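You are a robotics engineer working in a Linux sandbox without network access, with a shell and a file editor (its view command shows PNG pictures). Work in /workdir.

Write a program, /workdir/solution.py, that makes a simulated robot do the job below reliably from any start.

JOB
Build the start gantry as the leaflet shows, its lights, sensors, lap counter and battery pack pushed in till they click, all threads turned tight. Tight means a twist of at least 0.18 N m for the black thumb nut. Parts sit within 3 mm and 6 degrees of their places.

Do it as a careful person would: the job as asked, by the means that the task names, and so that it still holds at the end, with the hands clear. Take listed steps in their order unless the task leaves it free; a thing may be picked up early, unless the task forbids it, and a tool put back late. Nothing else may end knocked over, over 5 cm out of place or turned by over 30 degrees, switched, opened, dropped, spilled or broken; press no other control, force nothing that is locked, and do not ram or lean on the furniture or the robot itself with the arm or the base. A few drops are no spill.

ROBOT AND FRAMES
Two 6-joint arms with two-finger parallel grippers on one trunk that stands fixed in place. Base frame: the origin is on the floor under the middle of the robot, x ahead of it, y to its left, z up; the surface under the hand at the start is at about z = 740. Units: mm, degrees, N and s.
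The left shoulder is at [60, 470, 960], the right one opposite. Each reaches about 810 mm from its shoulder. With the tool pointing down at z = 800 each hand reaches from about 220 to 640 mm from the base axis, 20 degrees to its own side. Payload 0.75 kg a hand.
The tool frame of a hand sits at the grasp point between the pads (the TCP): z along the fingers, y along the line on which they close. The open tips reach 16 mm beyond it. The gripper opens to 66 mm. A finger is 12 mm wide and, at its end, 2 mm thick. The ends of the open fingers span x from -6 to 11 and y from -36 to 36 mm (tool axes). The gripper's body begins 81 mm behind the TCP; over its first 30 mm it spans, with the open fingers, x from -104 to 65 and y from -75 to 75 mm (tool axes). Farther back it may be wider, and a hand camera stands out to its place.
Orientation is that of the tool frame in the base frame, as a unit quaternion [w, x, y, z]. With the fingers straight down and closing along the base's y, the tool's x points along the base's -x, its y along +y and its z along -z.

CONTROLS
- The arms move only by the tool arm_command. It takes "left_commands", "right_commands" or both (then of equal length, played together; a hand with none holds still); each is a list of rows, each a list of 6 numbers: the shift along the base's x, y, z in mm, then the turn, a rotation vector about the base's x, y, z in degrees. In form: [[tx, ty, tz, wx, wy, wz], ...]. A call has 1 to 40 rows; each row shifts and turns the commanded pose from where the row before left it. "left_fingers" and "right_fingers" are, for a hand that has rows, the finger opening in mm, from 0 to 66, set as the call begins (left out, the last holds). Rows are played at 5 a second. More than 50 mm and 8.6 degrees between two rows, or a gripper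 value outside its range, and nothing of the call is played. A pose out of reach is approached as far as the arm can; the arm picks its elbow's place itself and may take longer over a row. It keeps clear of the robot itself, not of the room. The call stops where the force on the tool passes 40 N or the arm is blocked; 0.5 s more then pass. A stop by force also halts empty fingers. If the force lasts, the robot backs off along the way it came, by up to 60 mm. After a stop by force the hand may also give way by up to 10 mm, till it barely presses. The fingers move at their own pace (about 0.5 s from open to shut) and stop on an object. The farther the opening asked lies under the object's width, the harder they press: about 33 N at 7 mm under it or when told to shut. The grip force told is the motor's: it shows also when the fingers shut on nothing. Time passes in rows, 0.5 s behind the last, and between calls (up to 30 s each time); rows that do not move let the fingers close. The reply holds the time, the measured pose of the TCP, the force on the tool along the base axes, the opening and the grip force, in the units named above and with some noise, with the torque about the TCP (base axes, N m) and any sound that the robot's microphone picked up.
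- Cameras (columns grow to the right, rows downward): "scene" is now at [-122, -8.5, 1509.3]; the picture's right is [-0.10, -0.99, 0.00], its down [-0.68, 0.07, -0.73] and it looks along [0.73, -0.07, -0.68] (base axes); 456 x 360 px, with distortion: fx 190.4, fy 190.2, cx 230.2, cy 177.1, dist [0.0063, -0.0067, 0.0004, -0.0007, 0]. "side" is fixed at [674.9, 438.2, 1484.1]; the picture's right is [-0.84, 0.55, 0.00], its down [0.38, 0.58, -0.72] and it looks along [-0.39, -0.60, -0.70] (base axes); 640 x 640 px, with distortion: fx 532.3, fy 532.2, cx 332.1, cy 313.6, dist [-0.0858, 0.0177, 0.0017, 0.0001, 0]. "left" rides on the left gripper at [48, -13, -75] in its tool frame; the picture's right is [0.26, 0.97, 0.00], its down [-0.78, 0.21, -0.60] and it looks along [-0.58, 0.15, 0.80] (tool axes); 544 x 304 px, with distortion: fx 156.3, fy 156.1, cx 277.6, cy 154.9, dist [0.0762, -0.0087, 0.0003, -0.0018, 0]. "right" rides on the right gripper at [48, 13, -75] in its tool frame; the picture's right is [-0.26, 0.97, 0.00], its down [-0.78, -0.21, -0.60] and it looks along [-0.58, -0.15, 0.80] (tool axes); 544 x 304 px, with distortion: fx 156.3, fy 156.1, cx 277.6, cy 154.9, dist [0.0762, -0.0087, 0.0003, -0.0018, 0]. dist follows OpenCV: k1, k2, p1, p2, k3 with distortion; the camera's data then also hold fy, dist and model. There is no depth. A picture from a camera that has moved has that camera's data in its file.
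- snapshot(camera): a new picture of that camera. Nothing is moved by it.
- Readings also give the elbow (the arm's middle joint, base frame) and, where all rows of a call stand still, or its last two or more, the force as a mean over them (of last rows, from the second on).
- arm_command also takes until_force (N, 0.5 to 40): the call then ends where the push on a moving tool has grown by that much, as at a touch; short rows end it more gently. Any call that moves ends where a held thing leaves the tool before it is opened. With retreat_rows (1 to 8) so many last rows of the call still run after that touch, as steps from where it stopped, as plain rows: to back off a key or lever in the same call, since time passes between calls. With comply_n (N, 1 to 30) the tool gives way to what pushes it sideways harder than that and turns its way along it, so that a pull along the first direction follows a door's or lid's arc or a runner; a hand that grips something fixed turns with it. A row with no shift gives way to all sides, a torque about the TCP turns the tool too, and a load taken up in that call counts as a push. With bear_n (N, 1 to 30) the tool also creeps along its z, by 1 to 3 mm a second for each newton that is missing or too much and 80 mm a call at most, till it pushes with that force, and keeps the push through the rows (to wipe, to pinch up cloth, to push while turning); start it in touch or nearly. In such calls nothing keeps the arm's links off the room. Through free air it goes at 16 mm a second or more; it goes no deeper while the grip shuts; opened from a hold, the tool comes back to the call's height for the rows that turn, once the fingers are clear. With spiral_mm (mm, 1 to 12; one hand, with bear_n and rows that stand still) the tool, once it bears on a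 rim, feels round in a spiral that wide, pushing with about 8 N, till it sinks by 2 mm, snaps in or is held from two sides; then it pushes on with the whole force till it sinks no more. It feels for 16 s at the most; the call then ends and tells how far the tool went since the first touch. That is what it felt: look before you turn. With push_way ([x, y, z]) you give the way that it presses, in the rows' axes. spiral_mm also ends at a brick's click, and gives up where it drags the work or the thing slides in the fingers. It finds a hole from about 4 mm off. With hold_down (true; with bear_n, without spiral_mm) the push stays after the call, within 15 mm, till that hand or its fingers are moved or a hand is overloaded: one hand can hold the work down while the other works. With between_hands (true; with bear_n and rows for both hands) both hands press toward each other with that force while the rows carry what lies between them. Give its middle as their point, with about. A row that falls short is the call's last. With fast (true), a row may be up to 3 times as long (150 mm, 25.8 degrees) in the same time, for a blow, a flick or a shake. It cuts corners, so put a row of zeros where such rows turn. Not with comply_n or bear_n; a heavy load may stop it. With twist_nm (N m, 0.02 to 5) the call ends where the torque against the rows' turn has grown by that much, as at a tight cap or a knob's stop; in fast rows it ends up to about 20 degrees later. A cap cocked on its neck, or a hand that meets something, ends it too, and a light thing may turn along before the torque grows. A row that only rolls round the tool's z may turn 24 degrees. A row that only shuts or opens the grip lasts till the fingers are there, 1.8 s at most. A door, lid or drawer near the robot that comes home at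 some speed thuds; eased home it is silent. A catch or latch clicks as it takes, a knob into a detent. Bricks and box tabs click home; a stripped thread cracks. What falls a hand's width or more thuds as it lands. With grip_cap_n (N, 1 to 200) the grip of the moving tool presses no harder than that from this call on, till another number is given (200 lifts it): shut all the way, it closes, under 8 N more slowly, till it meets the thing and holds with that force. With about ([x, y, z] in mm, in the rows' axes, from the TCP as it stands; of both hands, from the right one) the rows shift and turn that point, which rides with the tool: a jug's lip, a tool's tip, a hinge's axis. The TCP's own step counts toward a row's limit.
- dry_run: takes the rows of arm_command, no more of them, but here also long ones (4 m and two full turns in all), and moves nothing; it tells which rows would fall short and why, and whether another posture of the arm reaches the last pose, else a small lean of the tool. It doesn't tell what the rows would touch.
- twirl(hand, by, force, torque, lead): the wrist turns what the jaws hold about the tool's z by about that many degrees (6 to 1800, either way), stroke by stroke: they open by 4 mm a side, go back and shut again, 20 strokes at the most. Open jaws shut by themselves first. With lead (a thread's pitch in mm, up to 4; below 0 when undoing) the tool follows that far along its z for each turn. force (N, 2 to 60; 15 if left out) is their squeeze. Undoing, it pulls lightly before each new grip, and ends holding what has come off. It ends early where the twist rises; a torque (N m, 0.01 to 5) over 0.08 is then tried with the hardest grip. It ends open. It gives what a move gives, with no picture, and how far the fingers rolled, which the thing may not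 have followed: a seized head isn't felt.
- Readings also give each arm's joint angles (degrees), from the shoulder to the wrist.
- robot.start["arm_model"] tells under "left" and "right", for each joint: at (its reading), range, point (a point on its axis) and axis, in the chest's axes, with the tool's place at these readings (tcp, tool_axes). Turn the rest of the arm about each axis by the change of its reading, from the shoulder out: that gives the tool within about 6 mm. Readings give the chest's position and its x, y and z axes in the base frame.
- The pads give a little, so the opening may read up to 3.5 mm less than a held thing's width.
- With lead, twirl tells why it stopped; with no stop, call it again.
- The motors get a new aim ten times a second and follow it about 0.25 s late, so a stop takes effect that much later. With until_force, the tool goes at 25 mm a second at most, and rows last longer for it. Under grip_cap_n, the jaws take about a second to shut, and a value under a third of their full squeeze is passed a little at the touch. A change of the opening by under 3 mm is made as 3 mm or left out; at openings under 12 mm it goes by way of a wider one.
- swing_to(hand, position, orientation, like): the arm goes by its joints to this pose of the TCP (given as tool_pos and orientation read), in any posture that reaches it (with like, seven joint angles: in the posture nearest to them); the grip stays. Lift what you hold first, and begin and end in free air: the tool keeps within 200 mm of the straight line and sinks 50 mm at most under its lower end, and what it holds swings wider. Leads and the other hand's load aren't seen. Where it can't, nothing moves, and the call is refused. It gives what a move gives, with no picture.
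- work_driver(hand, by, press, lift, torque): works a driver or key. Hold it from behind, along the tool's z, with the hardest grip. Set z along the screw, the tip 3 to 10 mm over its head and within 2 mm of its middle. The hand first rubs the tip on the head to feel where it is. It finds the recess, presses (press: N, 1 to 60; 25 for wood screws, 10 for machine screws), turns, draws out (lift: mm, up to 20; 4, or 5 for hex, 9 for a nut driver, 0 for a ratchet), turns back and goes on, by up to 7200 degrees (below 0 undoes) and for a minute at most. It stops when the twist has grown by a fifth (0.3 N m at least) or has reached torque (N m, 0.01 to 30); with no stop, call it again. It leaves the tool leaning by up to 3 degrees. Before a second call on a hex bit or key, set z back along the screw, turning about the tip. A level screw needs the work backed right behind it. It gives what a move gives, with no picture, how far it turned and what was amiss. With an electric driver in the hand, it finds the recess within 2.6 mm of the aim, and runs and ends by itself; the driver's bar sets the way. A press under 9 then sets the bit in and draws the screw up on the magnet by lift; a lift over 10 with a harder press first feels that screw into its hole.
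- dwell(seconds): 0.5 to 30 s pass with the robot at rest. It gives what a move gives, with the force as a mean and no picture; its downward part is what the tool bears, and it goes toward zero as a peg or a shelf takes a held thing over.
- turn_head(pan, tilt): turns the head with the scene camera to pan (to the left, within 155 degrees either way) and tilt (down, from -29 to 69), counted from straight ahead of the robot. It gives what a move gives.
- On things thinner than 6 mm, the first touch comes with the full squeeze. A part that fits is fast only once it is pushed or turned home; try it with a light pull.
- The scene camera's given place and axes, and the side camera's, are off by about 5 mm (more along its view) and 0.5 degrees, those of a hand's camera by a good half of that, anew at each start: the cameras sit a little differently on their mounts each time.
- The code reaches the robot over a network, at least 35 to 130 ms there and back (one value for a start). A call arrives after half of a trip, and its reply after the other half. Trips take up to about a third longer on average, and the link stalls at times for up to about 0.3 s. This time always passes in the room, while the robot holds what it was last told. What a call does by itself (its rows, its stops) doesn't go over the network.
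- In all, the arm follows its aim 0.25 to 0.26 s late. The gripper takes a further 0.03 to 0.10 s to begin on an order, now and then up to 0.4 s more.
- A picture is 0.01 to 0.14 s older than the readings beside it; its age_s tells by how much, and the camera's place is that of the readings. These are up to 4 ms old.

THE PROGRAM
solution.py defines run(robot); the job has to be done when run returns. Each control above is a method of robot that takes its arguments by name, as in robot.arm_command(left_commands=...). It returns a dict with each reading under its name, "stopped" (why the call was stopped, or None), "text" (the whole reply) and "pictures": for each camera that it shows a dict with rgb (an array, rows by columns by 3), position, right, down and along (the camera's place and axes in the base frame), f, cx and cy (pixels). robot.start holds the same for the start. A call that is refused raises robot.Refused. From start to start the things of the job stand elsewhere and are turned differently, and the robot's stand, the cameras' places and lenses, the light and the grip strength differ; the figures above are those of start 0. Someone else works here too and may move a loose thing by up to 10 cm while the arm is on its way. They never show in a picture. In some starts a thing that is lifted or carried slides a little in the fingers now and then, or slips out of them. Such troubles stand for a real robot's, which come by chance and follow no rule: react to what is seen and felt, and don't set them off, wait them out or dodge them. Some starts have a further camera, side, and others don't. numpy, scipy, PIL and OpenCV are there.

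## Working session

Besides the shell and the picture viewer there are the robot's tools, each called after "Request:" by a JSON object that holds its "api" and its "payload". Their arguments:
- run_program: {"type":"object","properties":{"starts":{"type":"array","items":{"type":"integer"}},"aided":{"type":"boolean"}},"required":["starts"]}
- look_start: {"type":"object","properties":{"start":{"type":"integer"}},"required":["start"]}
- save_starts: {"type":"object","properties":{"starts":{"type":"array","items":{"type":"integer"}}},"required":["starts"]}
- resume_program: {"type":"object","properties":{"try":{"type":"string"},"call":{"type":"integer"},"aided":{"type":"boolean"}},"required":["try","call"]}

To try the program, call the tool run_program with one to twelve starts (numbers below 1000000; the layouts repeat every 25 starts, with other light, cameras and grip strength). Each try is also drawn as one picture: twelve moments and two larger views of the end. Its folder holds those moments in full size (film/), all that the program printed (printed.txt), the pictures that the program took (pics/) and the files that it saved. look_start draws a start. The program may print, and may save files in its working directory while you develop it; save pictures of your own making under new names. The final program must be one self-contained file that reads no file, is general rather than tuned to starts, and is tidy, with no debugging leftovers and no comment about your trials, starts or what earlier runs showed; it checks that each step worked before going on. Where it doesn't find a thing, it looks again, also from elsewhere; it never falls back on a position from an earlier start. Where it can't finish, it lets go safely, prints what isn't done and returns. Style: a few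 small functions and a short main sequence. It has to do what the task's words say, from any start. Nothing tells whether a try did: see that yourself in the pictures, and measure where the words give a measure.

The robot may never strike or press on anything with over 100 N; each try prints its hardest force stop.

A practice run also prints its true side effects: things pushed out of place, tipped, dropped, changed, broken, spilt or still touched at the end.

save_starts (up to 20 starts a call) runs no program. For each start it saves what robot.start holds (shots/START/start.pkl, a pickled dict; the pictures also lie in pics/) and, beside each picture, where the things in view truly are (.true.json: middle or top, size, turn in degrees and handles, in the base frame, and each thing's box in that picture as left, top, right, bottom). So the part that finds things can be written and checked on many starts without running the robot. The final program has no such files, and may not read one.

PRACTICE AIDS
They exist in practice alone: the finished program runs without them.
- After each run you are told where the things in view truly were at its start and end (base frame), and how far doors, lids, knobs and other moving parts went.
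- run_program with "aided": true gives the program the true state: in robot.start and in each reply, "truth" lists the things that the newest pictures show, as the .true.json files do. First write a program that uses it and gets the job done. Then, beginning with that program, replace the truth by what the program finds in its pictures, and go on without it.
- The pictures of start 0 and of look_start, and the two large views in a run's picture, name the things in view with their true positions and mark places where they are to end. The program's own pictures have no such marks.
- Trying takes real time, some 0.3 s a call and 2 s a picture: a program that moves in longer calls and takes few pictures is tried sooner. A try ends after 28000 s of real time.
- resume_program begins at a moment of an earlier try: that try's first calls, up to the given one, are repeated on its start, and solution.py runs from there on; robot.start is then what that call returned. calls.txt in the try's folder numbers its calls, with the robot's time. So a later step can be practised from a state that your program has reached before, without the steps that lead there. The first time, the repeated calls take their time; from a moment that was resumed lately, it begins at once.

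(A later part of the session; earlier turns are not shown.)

View /workdir/v/side0.png

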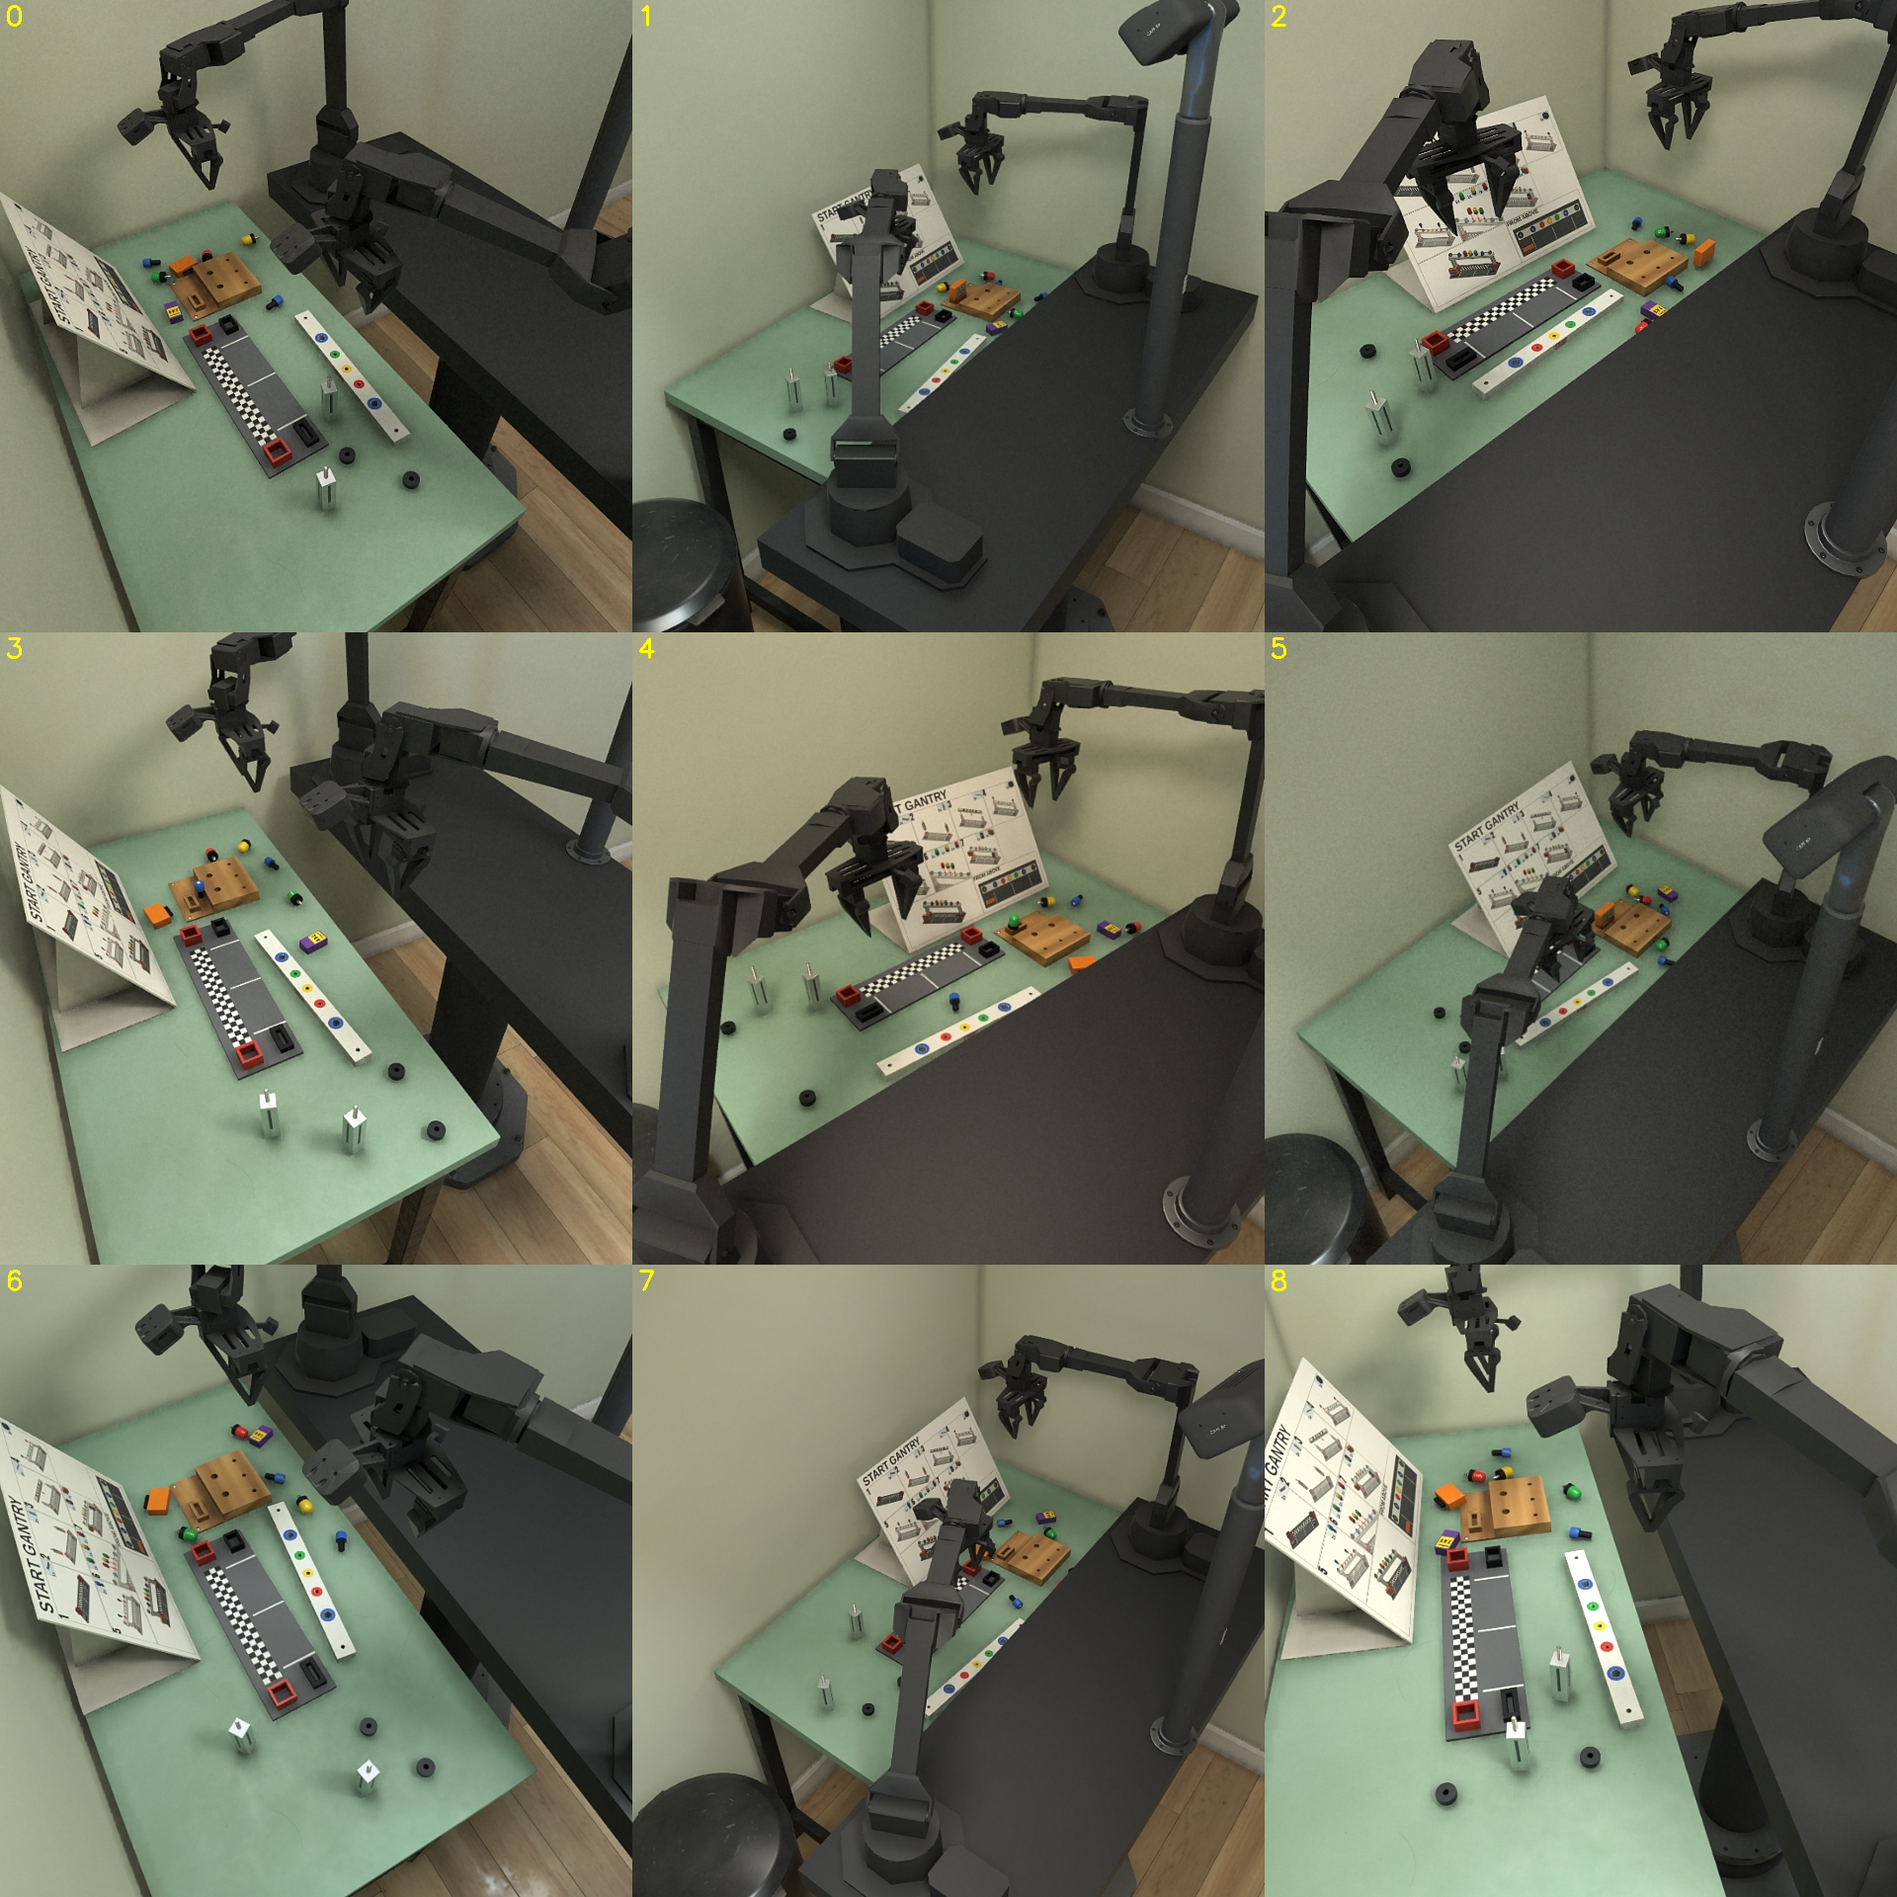

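View /workdir/v/side1.png

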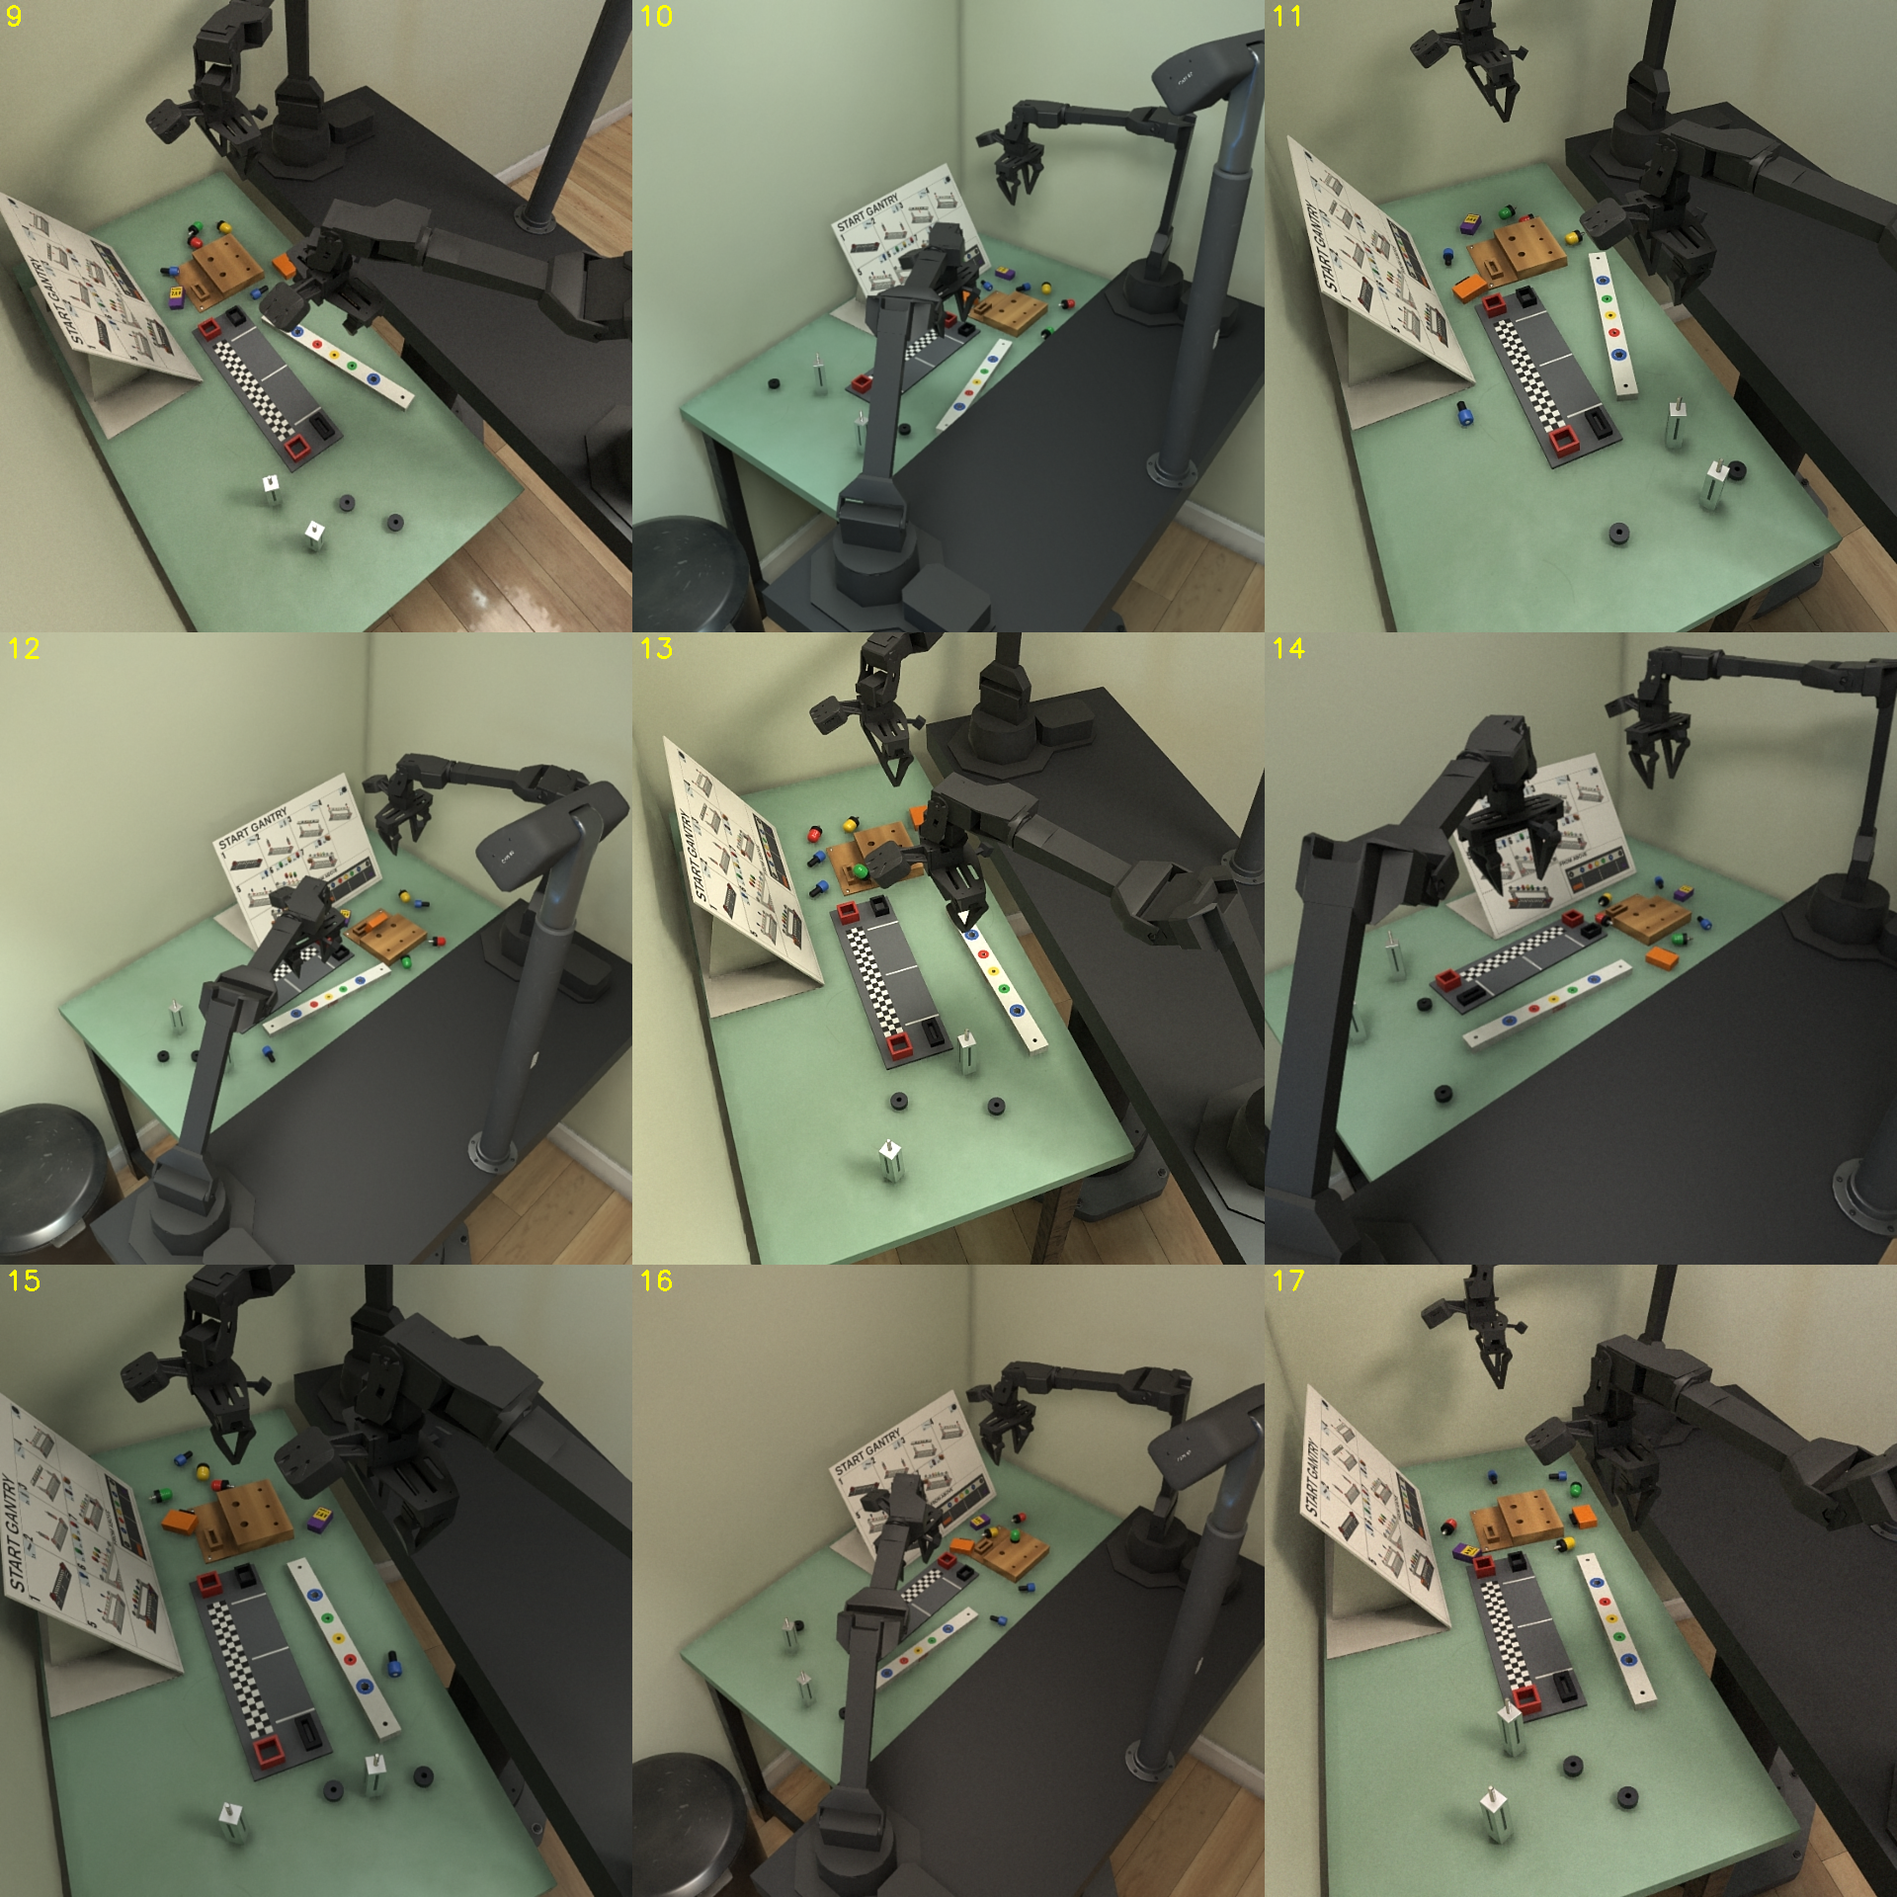

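```bash
cd /workdir; cat > solution.py <<'E'
import numpy as np, time, pickle
from scipy.spatial.transform import Rotation as Rot
def q2R(q): return Rot.from_quat([q[1],q[2],q[3],q[0]]).as_matrix()
def R2q(R):
    q=Rot.from_matrix(R).as_quat(); return [float(q[3]),float(q[0]),float(q[1]),float(q[2])]
DOWN=np.diag([-1.,1,-1])
def run(robot):
    print([m for m in dir(robot) if not m.startswith('_')])
    st=robot.start
    print(st.get('truth'))
    cmd={h:(np.array(st[h+'_tool_pos']),q2R(st[h+'_orientation'])) for h in('left','right')}
    def go(h,p,R,**k):
        p0,R0=cmd[h]; p=np.array(p,float)
        rv=Rot.from_matrix(R@R0.T).as_rotvec(degrees=True)
        n=int(max(np.linalg.norm(p-p0)/30,np.linalg.norm(rv)/8))+1
        rows=[list((p-p0)/n)+list(rv/n)]*n
        t=time.time()
        r=robot.arm_command(**{h+'_commands':rows},**k)
        cmd[h]=(p,R)
        print('---',h,p,n,time.time()-t,list(r['pictures']),[k for k in r]); print(r['text'])
        return r
    go('left',[300,250,1000],DOWN)
    Ry=lambda a:Rot.from_euler('y',a,degrees=True).as_matrix()
    Rz=lambda a:Rot.from_euler('z',a,degrees=True).as_matrix()
    r=robot.snapshot(camera='scene'); print(r['text'],list(r))
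    for p,a in [([520,-250,950],-45),([540,-350,930],-45),([540,-450,930],-45),([540,-450,850],-45),([540,-350,850],-45),([540,-250,850],-45)]:
        go('right',p,Ry(a)@DOWN)
        t=time.time();r=robot.snapshot(camera='right'); print('snap',time.time()-t)
    go('right',[450,-250,1000],DOWN)
    r=robot.dry_run(right_commands=[[0,300,-150,0,0,0],[0,200,0,0,0,0]]); print(r)
    r=robot.dwell(seconds=1); print(r['text'])
    r=robot.turn_head(pan=-10,tilt=50); print(r['text'],list(r['pictures']))
E
```

```text
(no output)
```

Request:
{"api": "run_program", "payload": {"starts": [0], "aided": true}}

```text
start 0: the program ran to its end; ended at 18 s after 18 calls; force stops 0; side effects: none; picture: runs/003_start0/film.png
truly, at the start (base frame, mm): gantry beam middle [324.0, -45.0, 748.0], turned -92.0 degrees; gantry post middle [398.0, 12.0, 793.0], turned -108.0 degrees; gantry post middle [487.0, 140.0, 793.0], turned -100.0 degrees; black thumb nut middle [362.0, 184.0, 747.0], turned 1.0 degrees; black thumb nut middle [420.0, 96.0, 747.0], turned -172.0 degrees; lane sensor middle [512.0, -538.0, 750.0], turned 150.0 degrees; lane sensor middle [348.0, -270.0, 750.0], turned 15.0 degrees; red start light middle [401.0, -483.0, 752.0], turned -39.0 degrees; yellow start light middle [288.0, -489.0, 752.0], turned -80.0 degrees; green start light middle [512.0, -477.0, 752.0], turned -106.0 degrees; lap counter middle [456.0, -482.0, 749.0], turned 10.0 degrees; battery pack middle [529.0, -362.0, 749.0], turned 173.0 degrees; start line base middle [485.0, -115.0, 753.0], turned -90.0 degrees; leaflet middle [673.0, -361.0, 873.0], turned -87.0 degrees
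truly, at the end (base frame, mm): gantry beam middle [324.0, -45.0, 748.0], turned -92.0 degrees; gantry post middle [398.0, 12.0, 793.0], turned -108.0 degrees; gantry post middle [487.0, 140.0, 793.0], turned -100.0 degrees; black thumb nut middle [362.0, 184.0, 747.0], turned 1.0 degrees; black thumb nut middle [420.0, 96.0, 747.0], turned -172.0 degrees; lane sensor middle [512.0, -538.0, 750.0], turned 150.0 degrees; lane sensor middle [348.0, -270.0, 750.0], turned 15.0 degrees; red start light middle [401.0, -483.0, 752.0], turned -39.0 degrees; yellow start light middle [288.0, -489.0, 752.0], turned -80.0 degrees; green start light middle [512.0, -477.0, 752.0], turned -106.0 degrees; lap counter middle [456.0, -482.0, 749.0], turned 10.0 degrees; battery pack middle [529.0, -362.0, 749.0], turned 173.0 degrees; start line base middle [485.0, -115.0, 753.0], turned -90.0 degrees; leaflet middle [673.0, -361.0, 873.0], turned -87.0 degrees
83.0, 752.0], 'size': [24.0, 24.0, 44.0], 'yaw': -39.0, 'tilt': 94, 'foot_top_z': [736.0, 767.0]}, {'name': 'yellow start light', 'centre': [288.0, -489.0, 752.0], 'size': [24.0, 24.0, 44.0], 'yaw': -80.0, 'tilt': 94, 'foot_top_z': [736.0, 767.0]}, {'name': 'green start light', 'centre': [512.0, -477.0, 752.0], 'size': [24.0, 24.0, 44.0], 'yaw': -106.0, 'tilt': 94, 'foot_top_z': [736.0, 767.0]}, {'name': 'lap counter', 'centre': [456.0, -482.0, 749.0], 'size': [54.0, 18.0, 46.0], 'yaw': 10.0, 'tilt': 90, 'foot_top_z': [740.0, 758.0]}, {'name': 'battery pack', 'centre': [529.0, -362.0, 749.0], 'size': [26.0, 18.0, 48.0], 'yaw': 173.0, 'tilt': 90, 'foot_top_z': [740.0, 757.0]}, {'name': 'start line base', 'centre': [485.0, -115.0, 753.0], 'size': [350.0, 110.0, 26.0], 'yaw': -90.0, 'tilt': 0, 'foot_top_z': [740.0, 766.0]}, {'name':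 'leaflet', 'centre': [673.0, -361.0, 873.0], 'size': [420.0, 193.0, 265.0], 'yaw': -87.0, 'tilt': 0, 'foot_top_z': [740.0, 1005.0]}], 'pictures': {}}
t: 16.6
left_tool_pos: [302.3, 249.9, 1004.4]
left_orientation: [-0.003, -0.002, 1.0, 0.0]
left_force: [3.4, -3.1, 0.1]
left_mean force: [3.03, -2.86, 0.26]
left_moment: [0.08, 0.05, 0.0]
left_grip_width: 65.9
left_grip_force: 0.1
left_joint angles: [42.1, -4.8, 0.0, 106.4, 0.2, 78.7, 42.2]
left_elbow: [85.1, 447.1, 1264.1]
right_tool_pos: [449.1, -248.8, 1000.9]
right_orientation: [0.001, -0.001, 1.0, -0.004]
right_force: [-7.2, -3.0, -2.4]
right_mean force: [-7.43, -3.98, -2.7]
right_moment: [0.05, -0.15, 0.01]
right_grip_width: 65.9
right_grip_force: 0.1
right_joint angles: [29.8, 18.0, 0.0, 77.1, -0.4, 85.1, 29.7]
right_elbow: [189.1, -396.0, 1227.0]
chest position: [0.1, 0.0, 959.9]
chest axes: [[1.0, 0.0, 0.0], [0.0, 1.0, 0.0], [0.0, 0.0, 1.0]]
head pan, tilt: [-5.7, 43.1]
t: 17.7
left_tool_pos: [302.3, 249.9, 1004.4]
left_orientation: [-0.002, -0.002, 1.0, 0.0]
left_force: [3.2, -2.5, 0.1]
left_moment: [0.06, 0.07, 0.02]
left_grip_width: 65.9
left_grip_force: 0.1
left_joint angles: [42.1, -4.9, 0.0, 106.4, 0.2, 78.7, 42.2]
left_elbow: [85.1, 447.1, 1264.1]
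right_tool_pos: [449.2, -248.8, 1001.0]
right_orientation: [0.001, -0.001, 1.0, -0.004]
right_force: [-7.1, -4.8, -2.9]
right_moment: [0.0, -0.19, -0.01]
right_grip_width: 65.9
right_grip_force: 0.0
right_joint angles: [29.8, 18.0, 0.0, 77.1, -0.4, 85.1, 29.7]
right_elbow: [189.1, -396.0, 1227.0]
chest position: [0.1, 0.0, 959.9]
chest axes: [[1.0, 0.0, 0.0], [0.0, 1.0, 0.0], [0.0, 0.0, 1.0]]
head pan, tilt: [-9.9, 50.1] []
```

```bash
cd /workdir; ls -R runs/003_start0; cat runs/003_start0/calls.txt | cut -c1-200; cut -c1-600 runs/003_start0/printed.txt | grep -v "^left_\|^chest\|^head" | head -120
```

```text
runs/003_start0:
calls.txt
film
film.png
pics
printed.txt
solution.py

runs/003_start0/film:
00_0s.png
01_0s.png
02_3s.png
03_3s.png
04_3s.png
05_8s.png
06_8s.png
07_13s.png
08_13s.png
09_13s.png
10_18s.png
11_18s.png

runs/003_start0/pics:
000_left.json
000_left.png
000_right.json
000_right.png
000_scene.json
000_scene.png
000_side.json
000_side.png
002_scene.json
002_scene.png
004_right.json
004_right.png
006_right.json
006_right.png
009_right.json
009_right.png
011_right.json
011_right.png
013_right.json
013_right.png
016_right.json
016_right.png
1 2.5 s arm_command
2 2.5 s snapshot
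3 4.7 s arm_command
4 4.8 s snapshot
5 6.2 s arm_command
6 6.3 s snapshot
7 7.8 s arm_command
8 7.9 s snapshot
9 10.0 s arm_command
10 10.1 s snapshot
11 11.5 s arm_command
12 11.6 s snapshot
13 13.0 s arm_command
14 13.1 s snapshot
15 14.9 s arm_command
16 15.0 s dry_run
17 16.6 s dwell
18 17.7 s turn_head
['Refused', 'start']
[{'name': 'gantry beam', 'centre': [324.0, -45.0, 748.0], 'size': [332.0, 32.0, 16.0], 'yaw': -92.0, 'tilt': 0, 'foot_top_z': [740.0, 756.0]}, {'name': 'gantry post', 'centre': [398.0, 12.0, 793.0], 'size': [22.0, 22.0, 106.0], 'yaw': -108.0, 'tilt': 0, 'foot_top_z': [740.0, 846.0]}, {'name': 'gantry post', 'centre': [487.0, 140.0, 793.0], 'size': [22.0, 22.0, 106.0], 'yaw': -100.0, 'tilt': 0, 'foot_top_z': [740.0, 846.0]}, {'name': 'black thumb nut', 'centre': [362.0, 184.0, 747.0], 'size': [26.0, 26.0, 15.0], 'yaw': 1.0, 'tilt': 0, 'foot_top_z': [740.0, 755.0]}, {'name': 'black thumb nut', '
--- left [ 300.  250. 1000.] 9 2.2453958988189697 [] ['stopped', 'text', 't', 'left_tool_pos', 'left_orientation', 'left_force', 'left_moment', 'left_grip_width', 'left_grip_force', 'left_joint angles', 'left_elbow', 'right_tool_pos', 'right_orientation', 'right_force', 'right_moment', 'right_grip_width', 'right_grip_force', 'right_joint angles', 'right_elbow', "left joints allow a turn about the tool's z of", 'chest position', 'chest axes', 'head pan, tilt', 'truth', 'pictures']
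t: 2.5
right_tool_pos: [410.3, -379.4, 1015.6]
right_orientation: [-0.006, -0.001, 1.0, -0.001]
right_force: [2.4, 0.0, 1.0]
right_moment: [-0.07, 0.1, -0.01]
right_grip_width: 65.9
right_grip_force: 0.1
right_joint angles: [14.5, 1.5, 0.0, 96.7, 0.1, 82.6, 14.3]
right_elbow: [125.1, -453.0, 1258.1]
left joints allow a turn about the tool's z of: [210.0, -130.0]
taken ['stopped', 'text', 'taken', 'truth', 'pictures']
--- right [ 520. -250.  950.] 7 2.0892577171325684 [] ['stopped', 'text', 't', 'left_tool_pos', 'left_orientation', 'left_force', 'left_moment', 'left_grip_width', 'left_grip_force', 'left_joint angles', 'left_elbow', 'right_tool_pos', 'right_orientation', 'right_force', 'right_moment', 'right_grip_width', 'right_grip_force', 'right_joint angles', 'right_elbow', "right joints allow a turn about the tool's z of", 'chest position', 'chest axes', 'head pan, tilt', 'truth', 'pictures']
t: 4.7
right_tool_pos: [520.1, -250.9, 954.1]
right_orientation: [0.386, 0.001, 0.923, 0.0]
right_force: [1.0, 0.5, 3.3]
right_moment: [-0.14, 0.13, -0.19]
right_grip_width: 65.9
right_grip_force: 0.1
right_joint angles: [34.6, 12.6, 0.0, 106.3, -50.6, 31.6, 72.0]
right_elbow: [162.0, -399.9, 1240.1]
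right joints allow a turn about the tool's z of: [100.0, -240.0]
snap 1.2005014419555664
--- right [ 540. -350.  930.] 4 1.2974085807800293 [] ['stopped', 'text', 't', 'left_tool_pos', 'left_orientation', 'left_force', 'left_moment', 'left_grip_width', 'left_grip_force', 'left_joint angles', 'left_elbow', 'right_tool_pos', 'right_orientation', 'right_force', 'right_moment', 'right_grip_width', 'right_grip_force', 'right_joint angles', 'right_elbow', "right joints allow a turn about the tool's z of", 'chest position', 'chest axes', 'head pan, tilt', 'truth', 'pictures']
t: 6.2
right_tool_pos: [540.6, -349.6, 922.3]
right_orientation: [0.376, 0.0, 0.927, -0.005]
right_force: [6.6, 3.6, -3.9]
right_moment: [-0.14, 0.06, -0.07]
right_grip_width: 65.9
right_grip_force: 0.0
right_joint angles: [19.7, 11.8, 0.0, 114.1, -50.9, 18.2, 63.6]
right_elbow: [173.1, -430.0, 1241.0]
right joints allow a turn about the tool's z of: [110.0, -240.0]
snap 1.194636583328247
--- right [ 540. -450.  930.] 4 1.3677856922149658 [] ['stopped', 'text', 't', 'left_tool_pos', 'left_orientation', 'left_force', 'left_moment', 'left_grip_width', 'left_grip_force', 'left_joint angles', 'left_elbow', 'right_tool_pos', 'right_orientation', 'right_force', 'right_moment', 'right_grip_width', 'right_grip_force', 'right_joint angles', 'right_elbow', "right joints allow a turn about the tool's z of", 'chest position', 'chest axes', 'head pan, tilt', 'truth', 'pictures']
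t: 7.8
right_tool_pos: [540.0, -447.5, 920.2]
right_orientation: [0.375, -0.002, 0.927, 0.001]
right_force: [7.8, 1.1, -2.5]
right_moment: [-0.11, 0.17, 0.0]
right_grip_width: 65.9
right_grip_force: 0.0
right_joint angles: [3.7, 8.8, 0.0, 119.0, -16.6, 8.6, 18.9]
right_elbow: [163.9, -462.9, 1247.0]
right joints allow a turn about the tool's z of: [160.0, -200.0]
snap 1.4576137065887451
--- right [ 540. -450.  850.] 3 1.7813148498535156 [] ['stopped', 'text', 't', 'left_tool_pos', 'left_orientation', 'left_force', 'left_moment', 'left_grip_width', 'left_grip_force', 'left_joint angles', 'left_elbow', 'right_tool_pos', 'right_orientation', 'right_force', 'right_moment', 'right_grip_width', 'right_grip_force', 'right_joint angles', 'right_elbow', "right joints allow a turn about the tool's z of", 'chest position', 'chest axes', 'head pan, tilt', 'truth', 'pictures']
t: 10.0
right_tool_pos: [539.5, -446.3, 852.0]
right_orientation: [0.384, 0.027, 0.923, 0.011]
right_force: [0.7, -0.9, 1.2]
right_moment: [0.0, 0.14, 0.11]
right_grip_width: 65.9
right_grip_force: 0.2
right_joint angles: [4.0, 18.2, 0.0, 122.9, -155.1, 6.9, 161.5]
right_elbow: [210.1, -458.9, 1225.9]
right joints allow a turn about the tool's z of: [20.0, -340.0]
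snap 1.1631882190704346
--- right [ 540. -350.  850.] 4 1.123157262802124 [] ['stopped', 'text', 't', 'left_tool_pos', 'left_orientation', 'left_force', 'left_moment', 'left_grip_width', 'left_grip_force', 'left_joint angles', 'left_elbow', 'right_tool_pos', 'right_orientation', 'right_force', 'right_moment', 'right_grip_width', 'right_grip_force', 'right_joint angles', 'right_elbow', "right joints allow a turn about the tool's z of", 'chest position', 'chest axes', 'head pan, tilt', 'truth', 'pictures']
t: 11.5
right_tool_pos: [533.8, -349.7, 850.2]
right_orientation: [0.382, -0.004, 0.924, 0.002]
right_force: [-4.8, -2.9, 2.7]
right_moment: [0.14, 0.09, 0.17]
right_grip_width: 65.9
right_grip_force: 0.0
right_joint angles: [19.7, 20.3, 0.0, 119.5, -102.2, 13.7, 116.3]
right_elbow: [210.2, -416.1, 1221.0]
right joints allow a turn about the tool's z of: [60.0, -290.0]
snap 1.2352051734924316
--- right [ 540. -250.  850.] 4 1.4187586307525635 [] ['stopped', 'text', 't', 'left_tool_pos', 'left_orientation', 'left_force', 'left_moment', 'left_grip_width', 'left_grip_force', 'left_joint angles', 'left_elbow', 'right_tool_pos', 'right_orientation', 'right_force', 'right_moment', 'right_grip_width', 'right_grip_force', 'right_joint angles', 'right_elbow', "right joints allow a turn about the tool's z of", 'chest position', 'chest axes', 'head pan, tilt', 'truth', 'pictures']
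t: 13.0
right_tool_pos: [535.7, -251.9, 847.1]
right_orientation: [0.383, -0.003, 0.924, 0.0]
right_force: [-5.2, -2.7, 2.4]
right_moment: [0.1, 0.01, 0.17]
right_grip_width: 65.9
right_grip_force: 0.0
right_joint angles: [33.0, 26.6, 0.0, 108.6, -78.5, 23.0, 101.8]
right_elbow: [217.1, -368.0, 1200.8]
right joints allow a turn about the tool's z of: [70.0, -270.0]
snap 1.4092178344726562
--- right [ 450. -250. 1000.] 6 1.7163944244384766 [] ['stopped', 'text', 't', 'left_tool_pos', 'left_orientation', 'left_force', 'left_moment', 'left_grip_width', 'left_grip_force', 'left_joint angles', 'left_elbow', 'right_tool_pos', 'right_orientation', 'right_force', 'right_moment', 'right_grip_width', 'right_grip_force', 'right_joint angles', 'right_elbow', "right joints allow a turn about the tool's z of", 'chest position', 'chest axes', 'head pan, tilt', 'truth', 'pictures']
t: 14.9
right_tool_pos: [449.6, -248.9, 1000.4]
right_orientation: [0.004, 0.0, 1.0, -0.004]
right_force: [-6.6, -3.9, -2.6]
right_moment: [0.0, -0.1, 0.04]
right_grip_width: 65.9
right_grip_force: 0.0
right_joint angles: [29.8, 17.8, 0.0, 77.5, -0.6, 84.6, 29.8]
right_elbow: [189.1, -396.0, 1227.0]
right joints allow a turn about the tool's z of: [140.0, -200.0]
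{'stopped': None, 'text': 'right hand would fall short: row 1, 2 (row 1: the arm is stretched; short by 84.0 mm and 0.0 degrees; no clear posture reaches the last pose from here)', 'right hand would fall short': 'row 1, 2 (row 1: the arm is stretched; short by 84.0 mm and 0.0 degrees; no clear posture reaches the last pose from here)', 'truth': [{'name': 'gantry beam', 'centre': [324.0, -45.0, 748.0], 'size': [332.0, 32.0, 16.0], 'yaw': -92.0, 'tilt': 0, 'foot_top_z': [740.0, 756.0]}, {'name': 'gantry post', 'centre': [398.0, 12.0, 793.0], 'size': [22.0, 22.0, 106.0], 'yaw': -108.0, 'tilt': 0,
t: 16.6
right_tool_pos: [449.1, -248.8, 1000.9]
right_orientation: [0.001, -0.001, 1.0, -0.004]
right_force: [-7.2, -3.0, -2.4]
right_mean force: [-7.43, -3.98, -2.7]
right_moment: [0.05, -0.15, 0.01]
right_grip_width: 65.9
right_grip_force: 0.1
right_joint angles: [29.8, 18.0, 0.0, 77.1, -0.4, 85.1, 29.7]
right_elbow: [189.1, -396.0, 1227.0]
t: 17.7
right_tool_pos: [449.2, -248.8, 1001.0]
right_orientation: [0.001, -0.001, 1.0, -0.004]
right_force: [-7.1, -4.8, -2.9]
right_moment: [0.0, -0.19, -0.01]
right_grip_width: 65.9
right_grip_force: 0.0
right_joint angles: [29.8, 18.0, 0.0, 77.1, -0.4, 85.1, 29.7]
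right_elbow: [189.1, -396.0, 1227.0]
```

View /workdir/runs/003_start0/film.png

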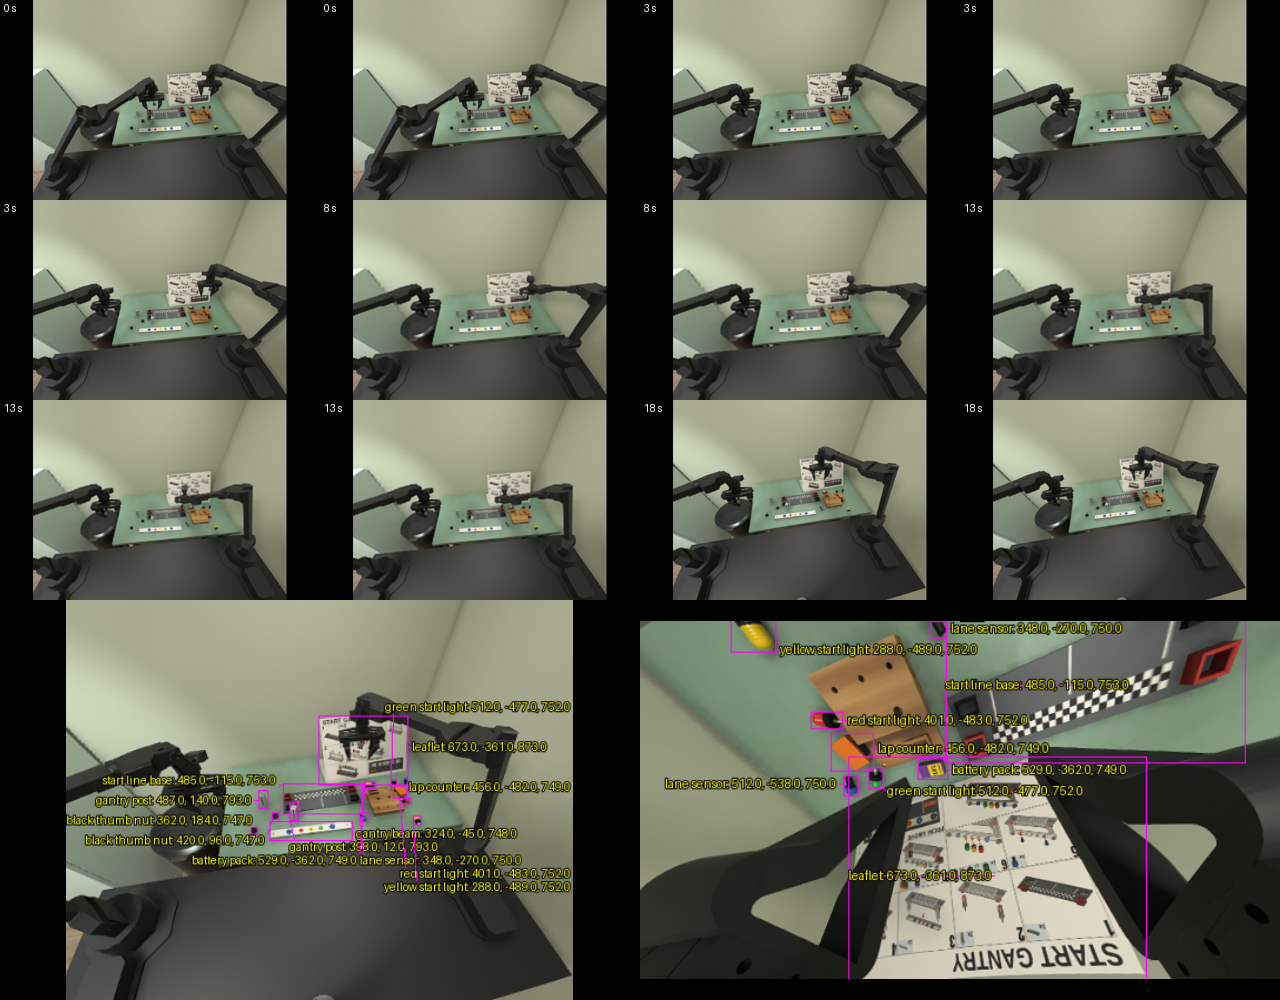

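```bash
cd /workdir; python3 -c "
import cv2,numpy as np
ims=[cv2.imread(f'runs/003_start0/pics/{n}_right.png')[::-1,::-1] for n in ['004','006','009','016','013','011']]
m=np.vstack([np.hstack(ims[:3]),np.hstack(ims[3:])])
cv2.imwrite('v/a.png',m)
ims=[cv2.resize(i[:,100:450],None,fx=2.5,fy=2.5,interpolation=cv2.INTER_CUBIC) for i in ims]
cv2.imwrite('v/b.png',np.vstack([np.hstack(ims[:2]),np.hstack(ims[3:5])]))
"
```

```text
(no output)
```

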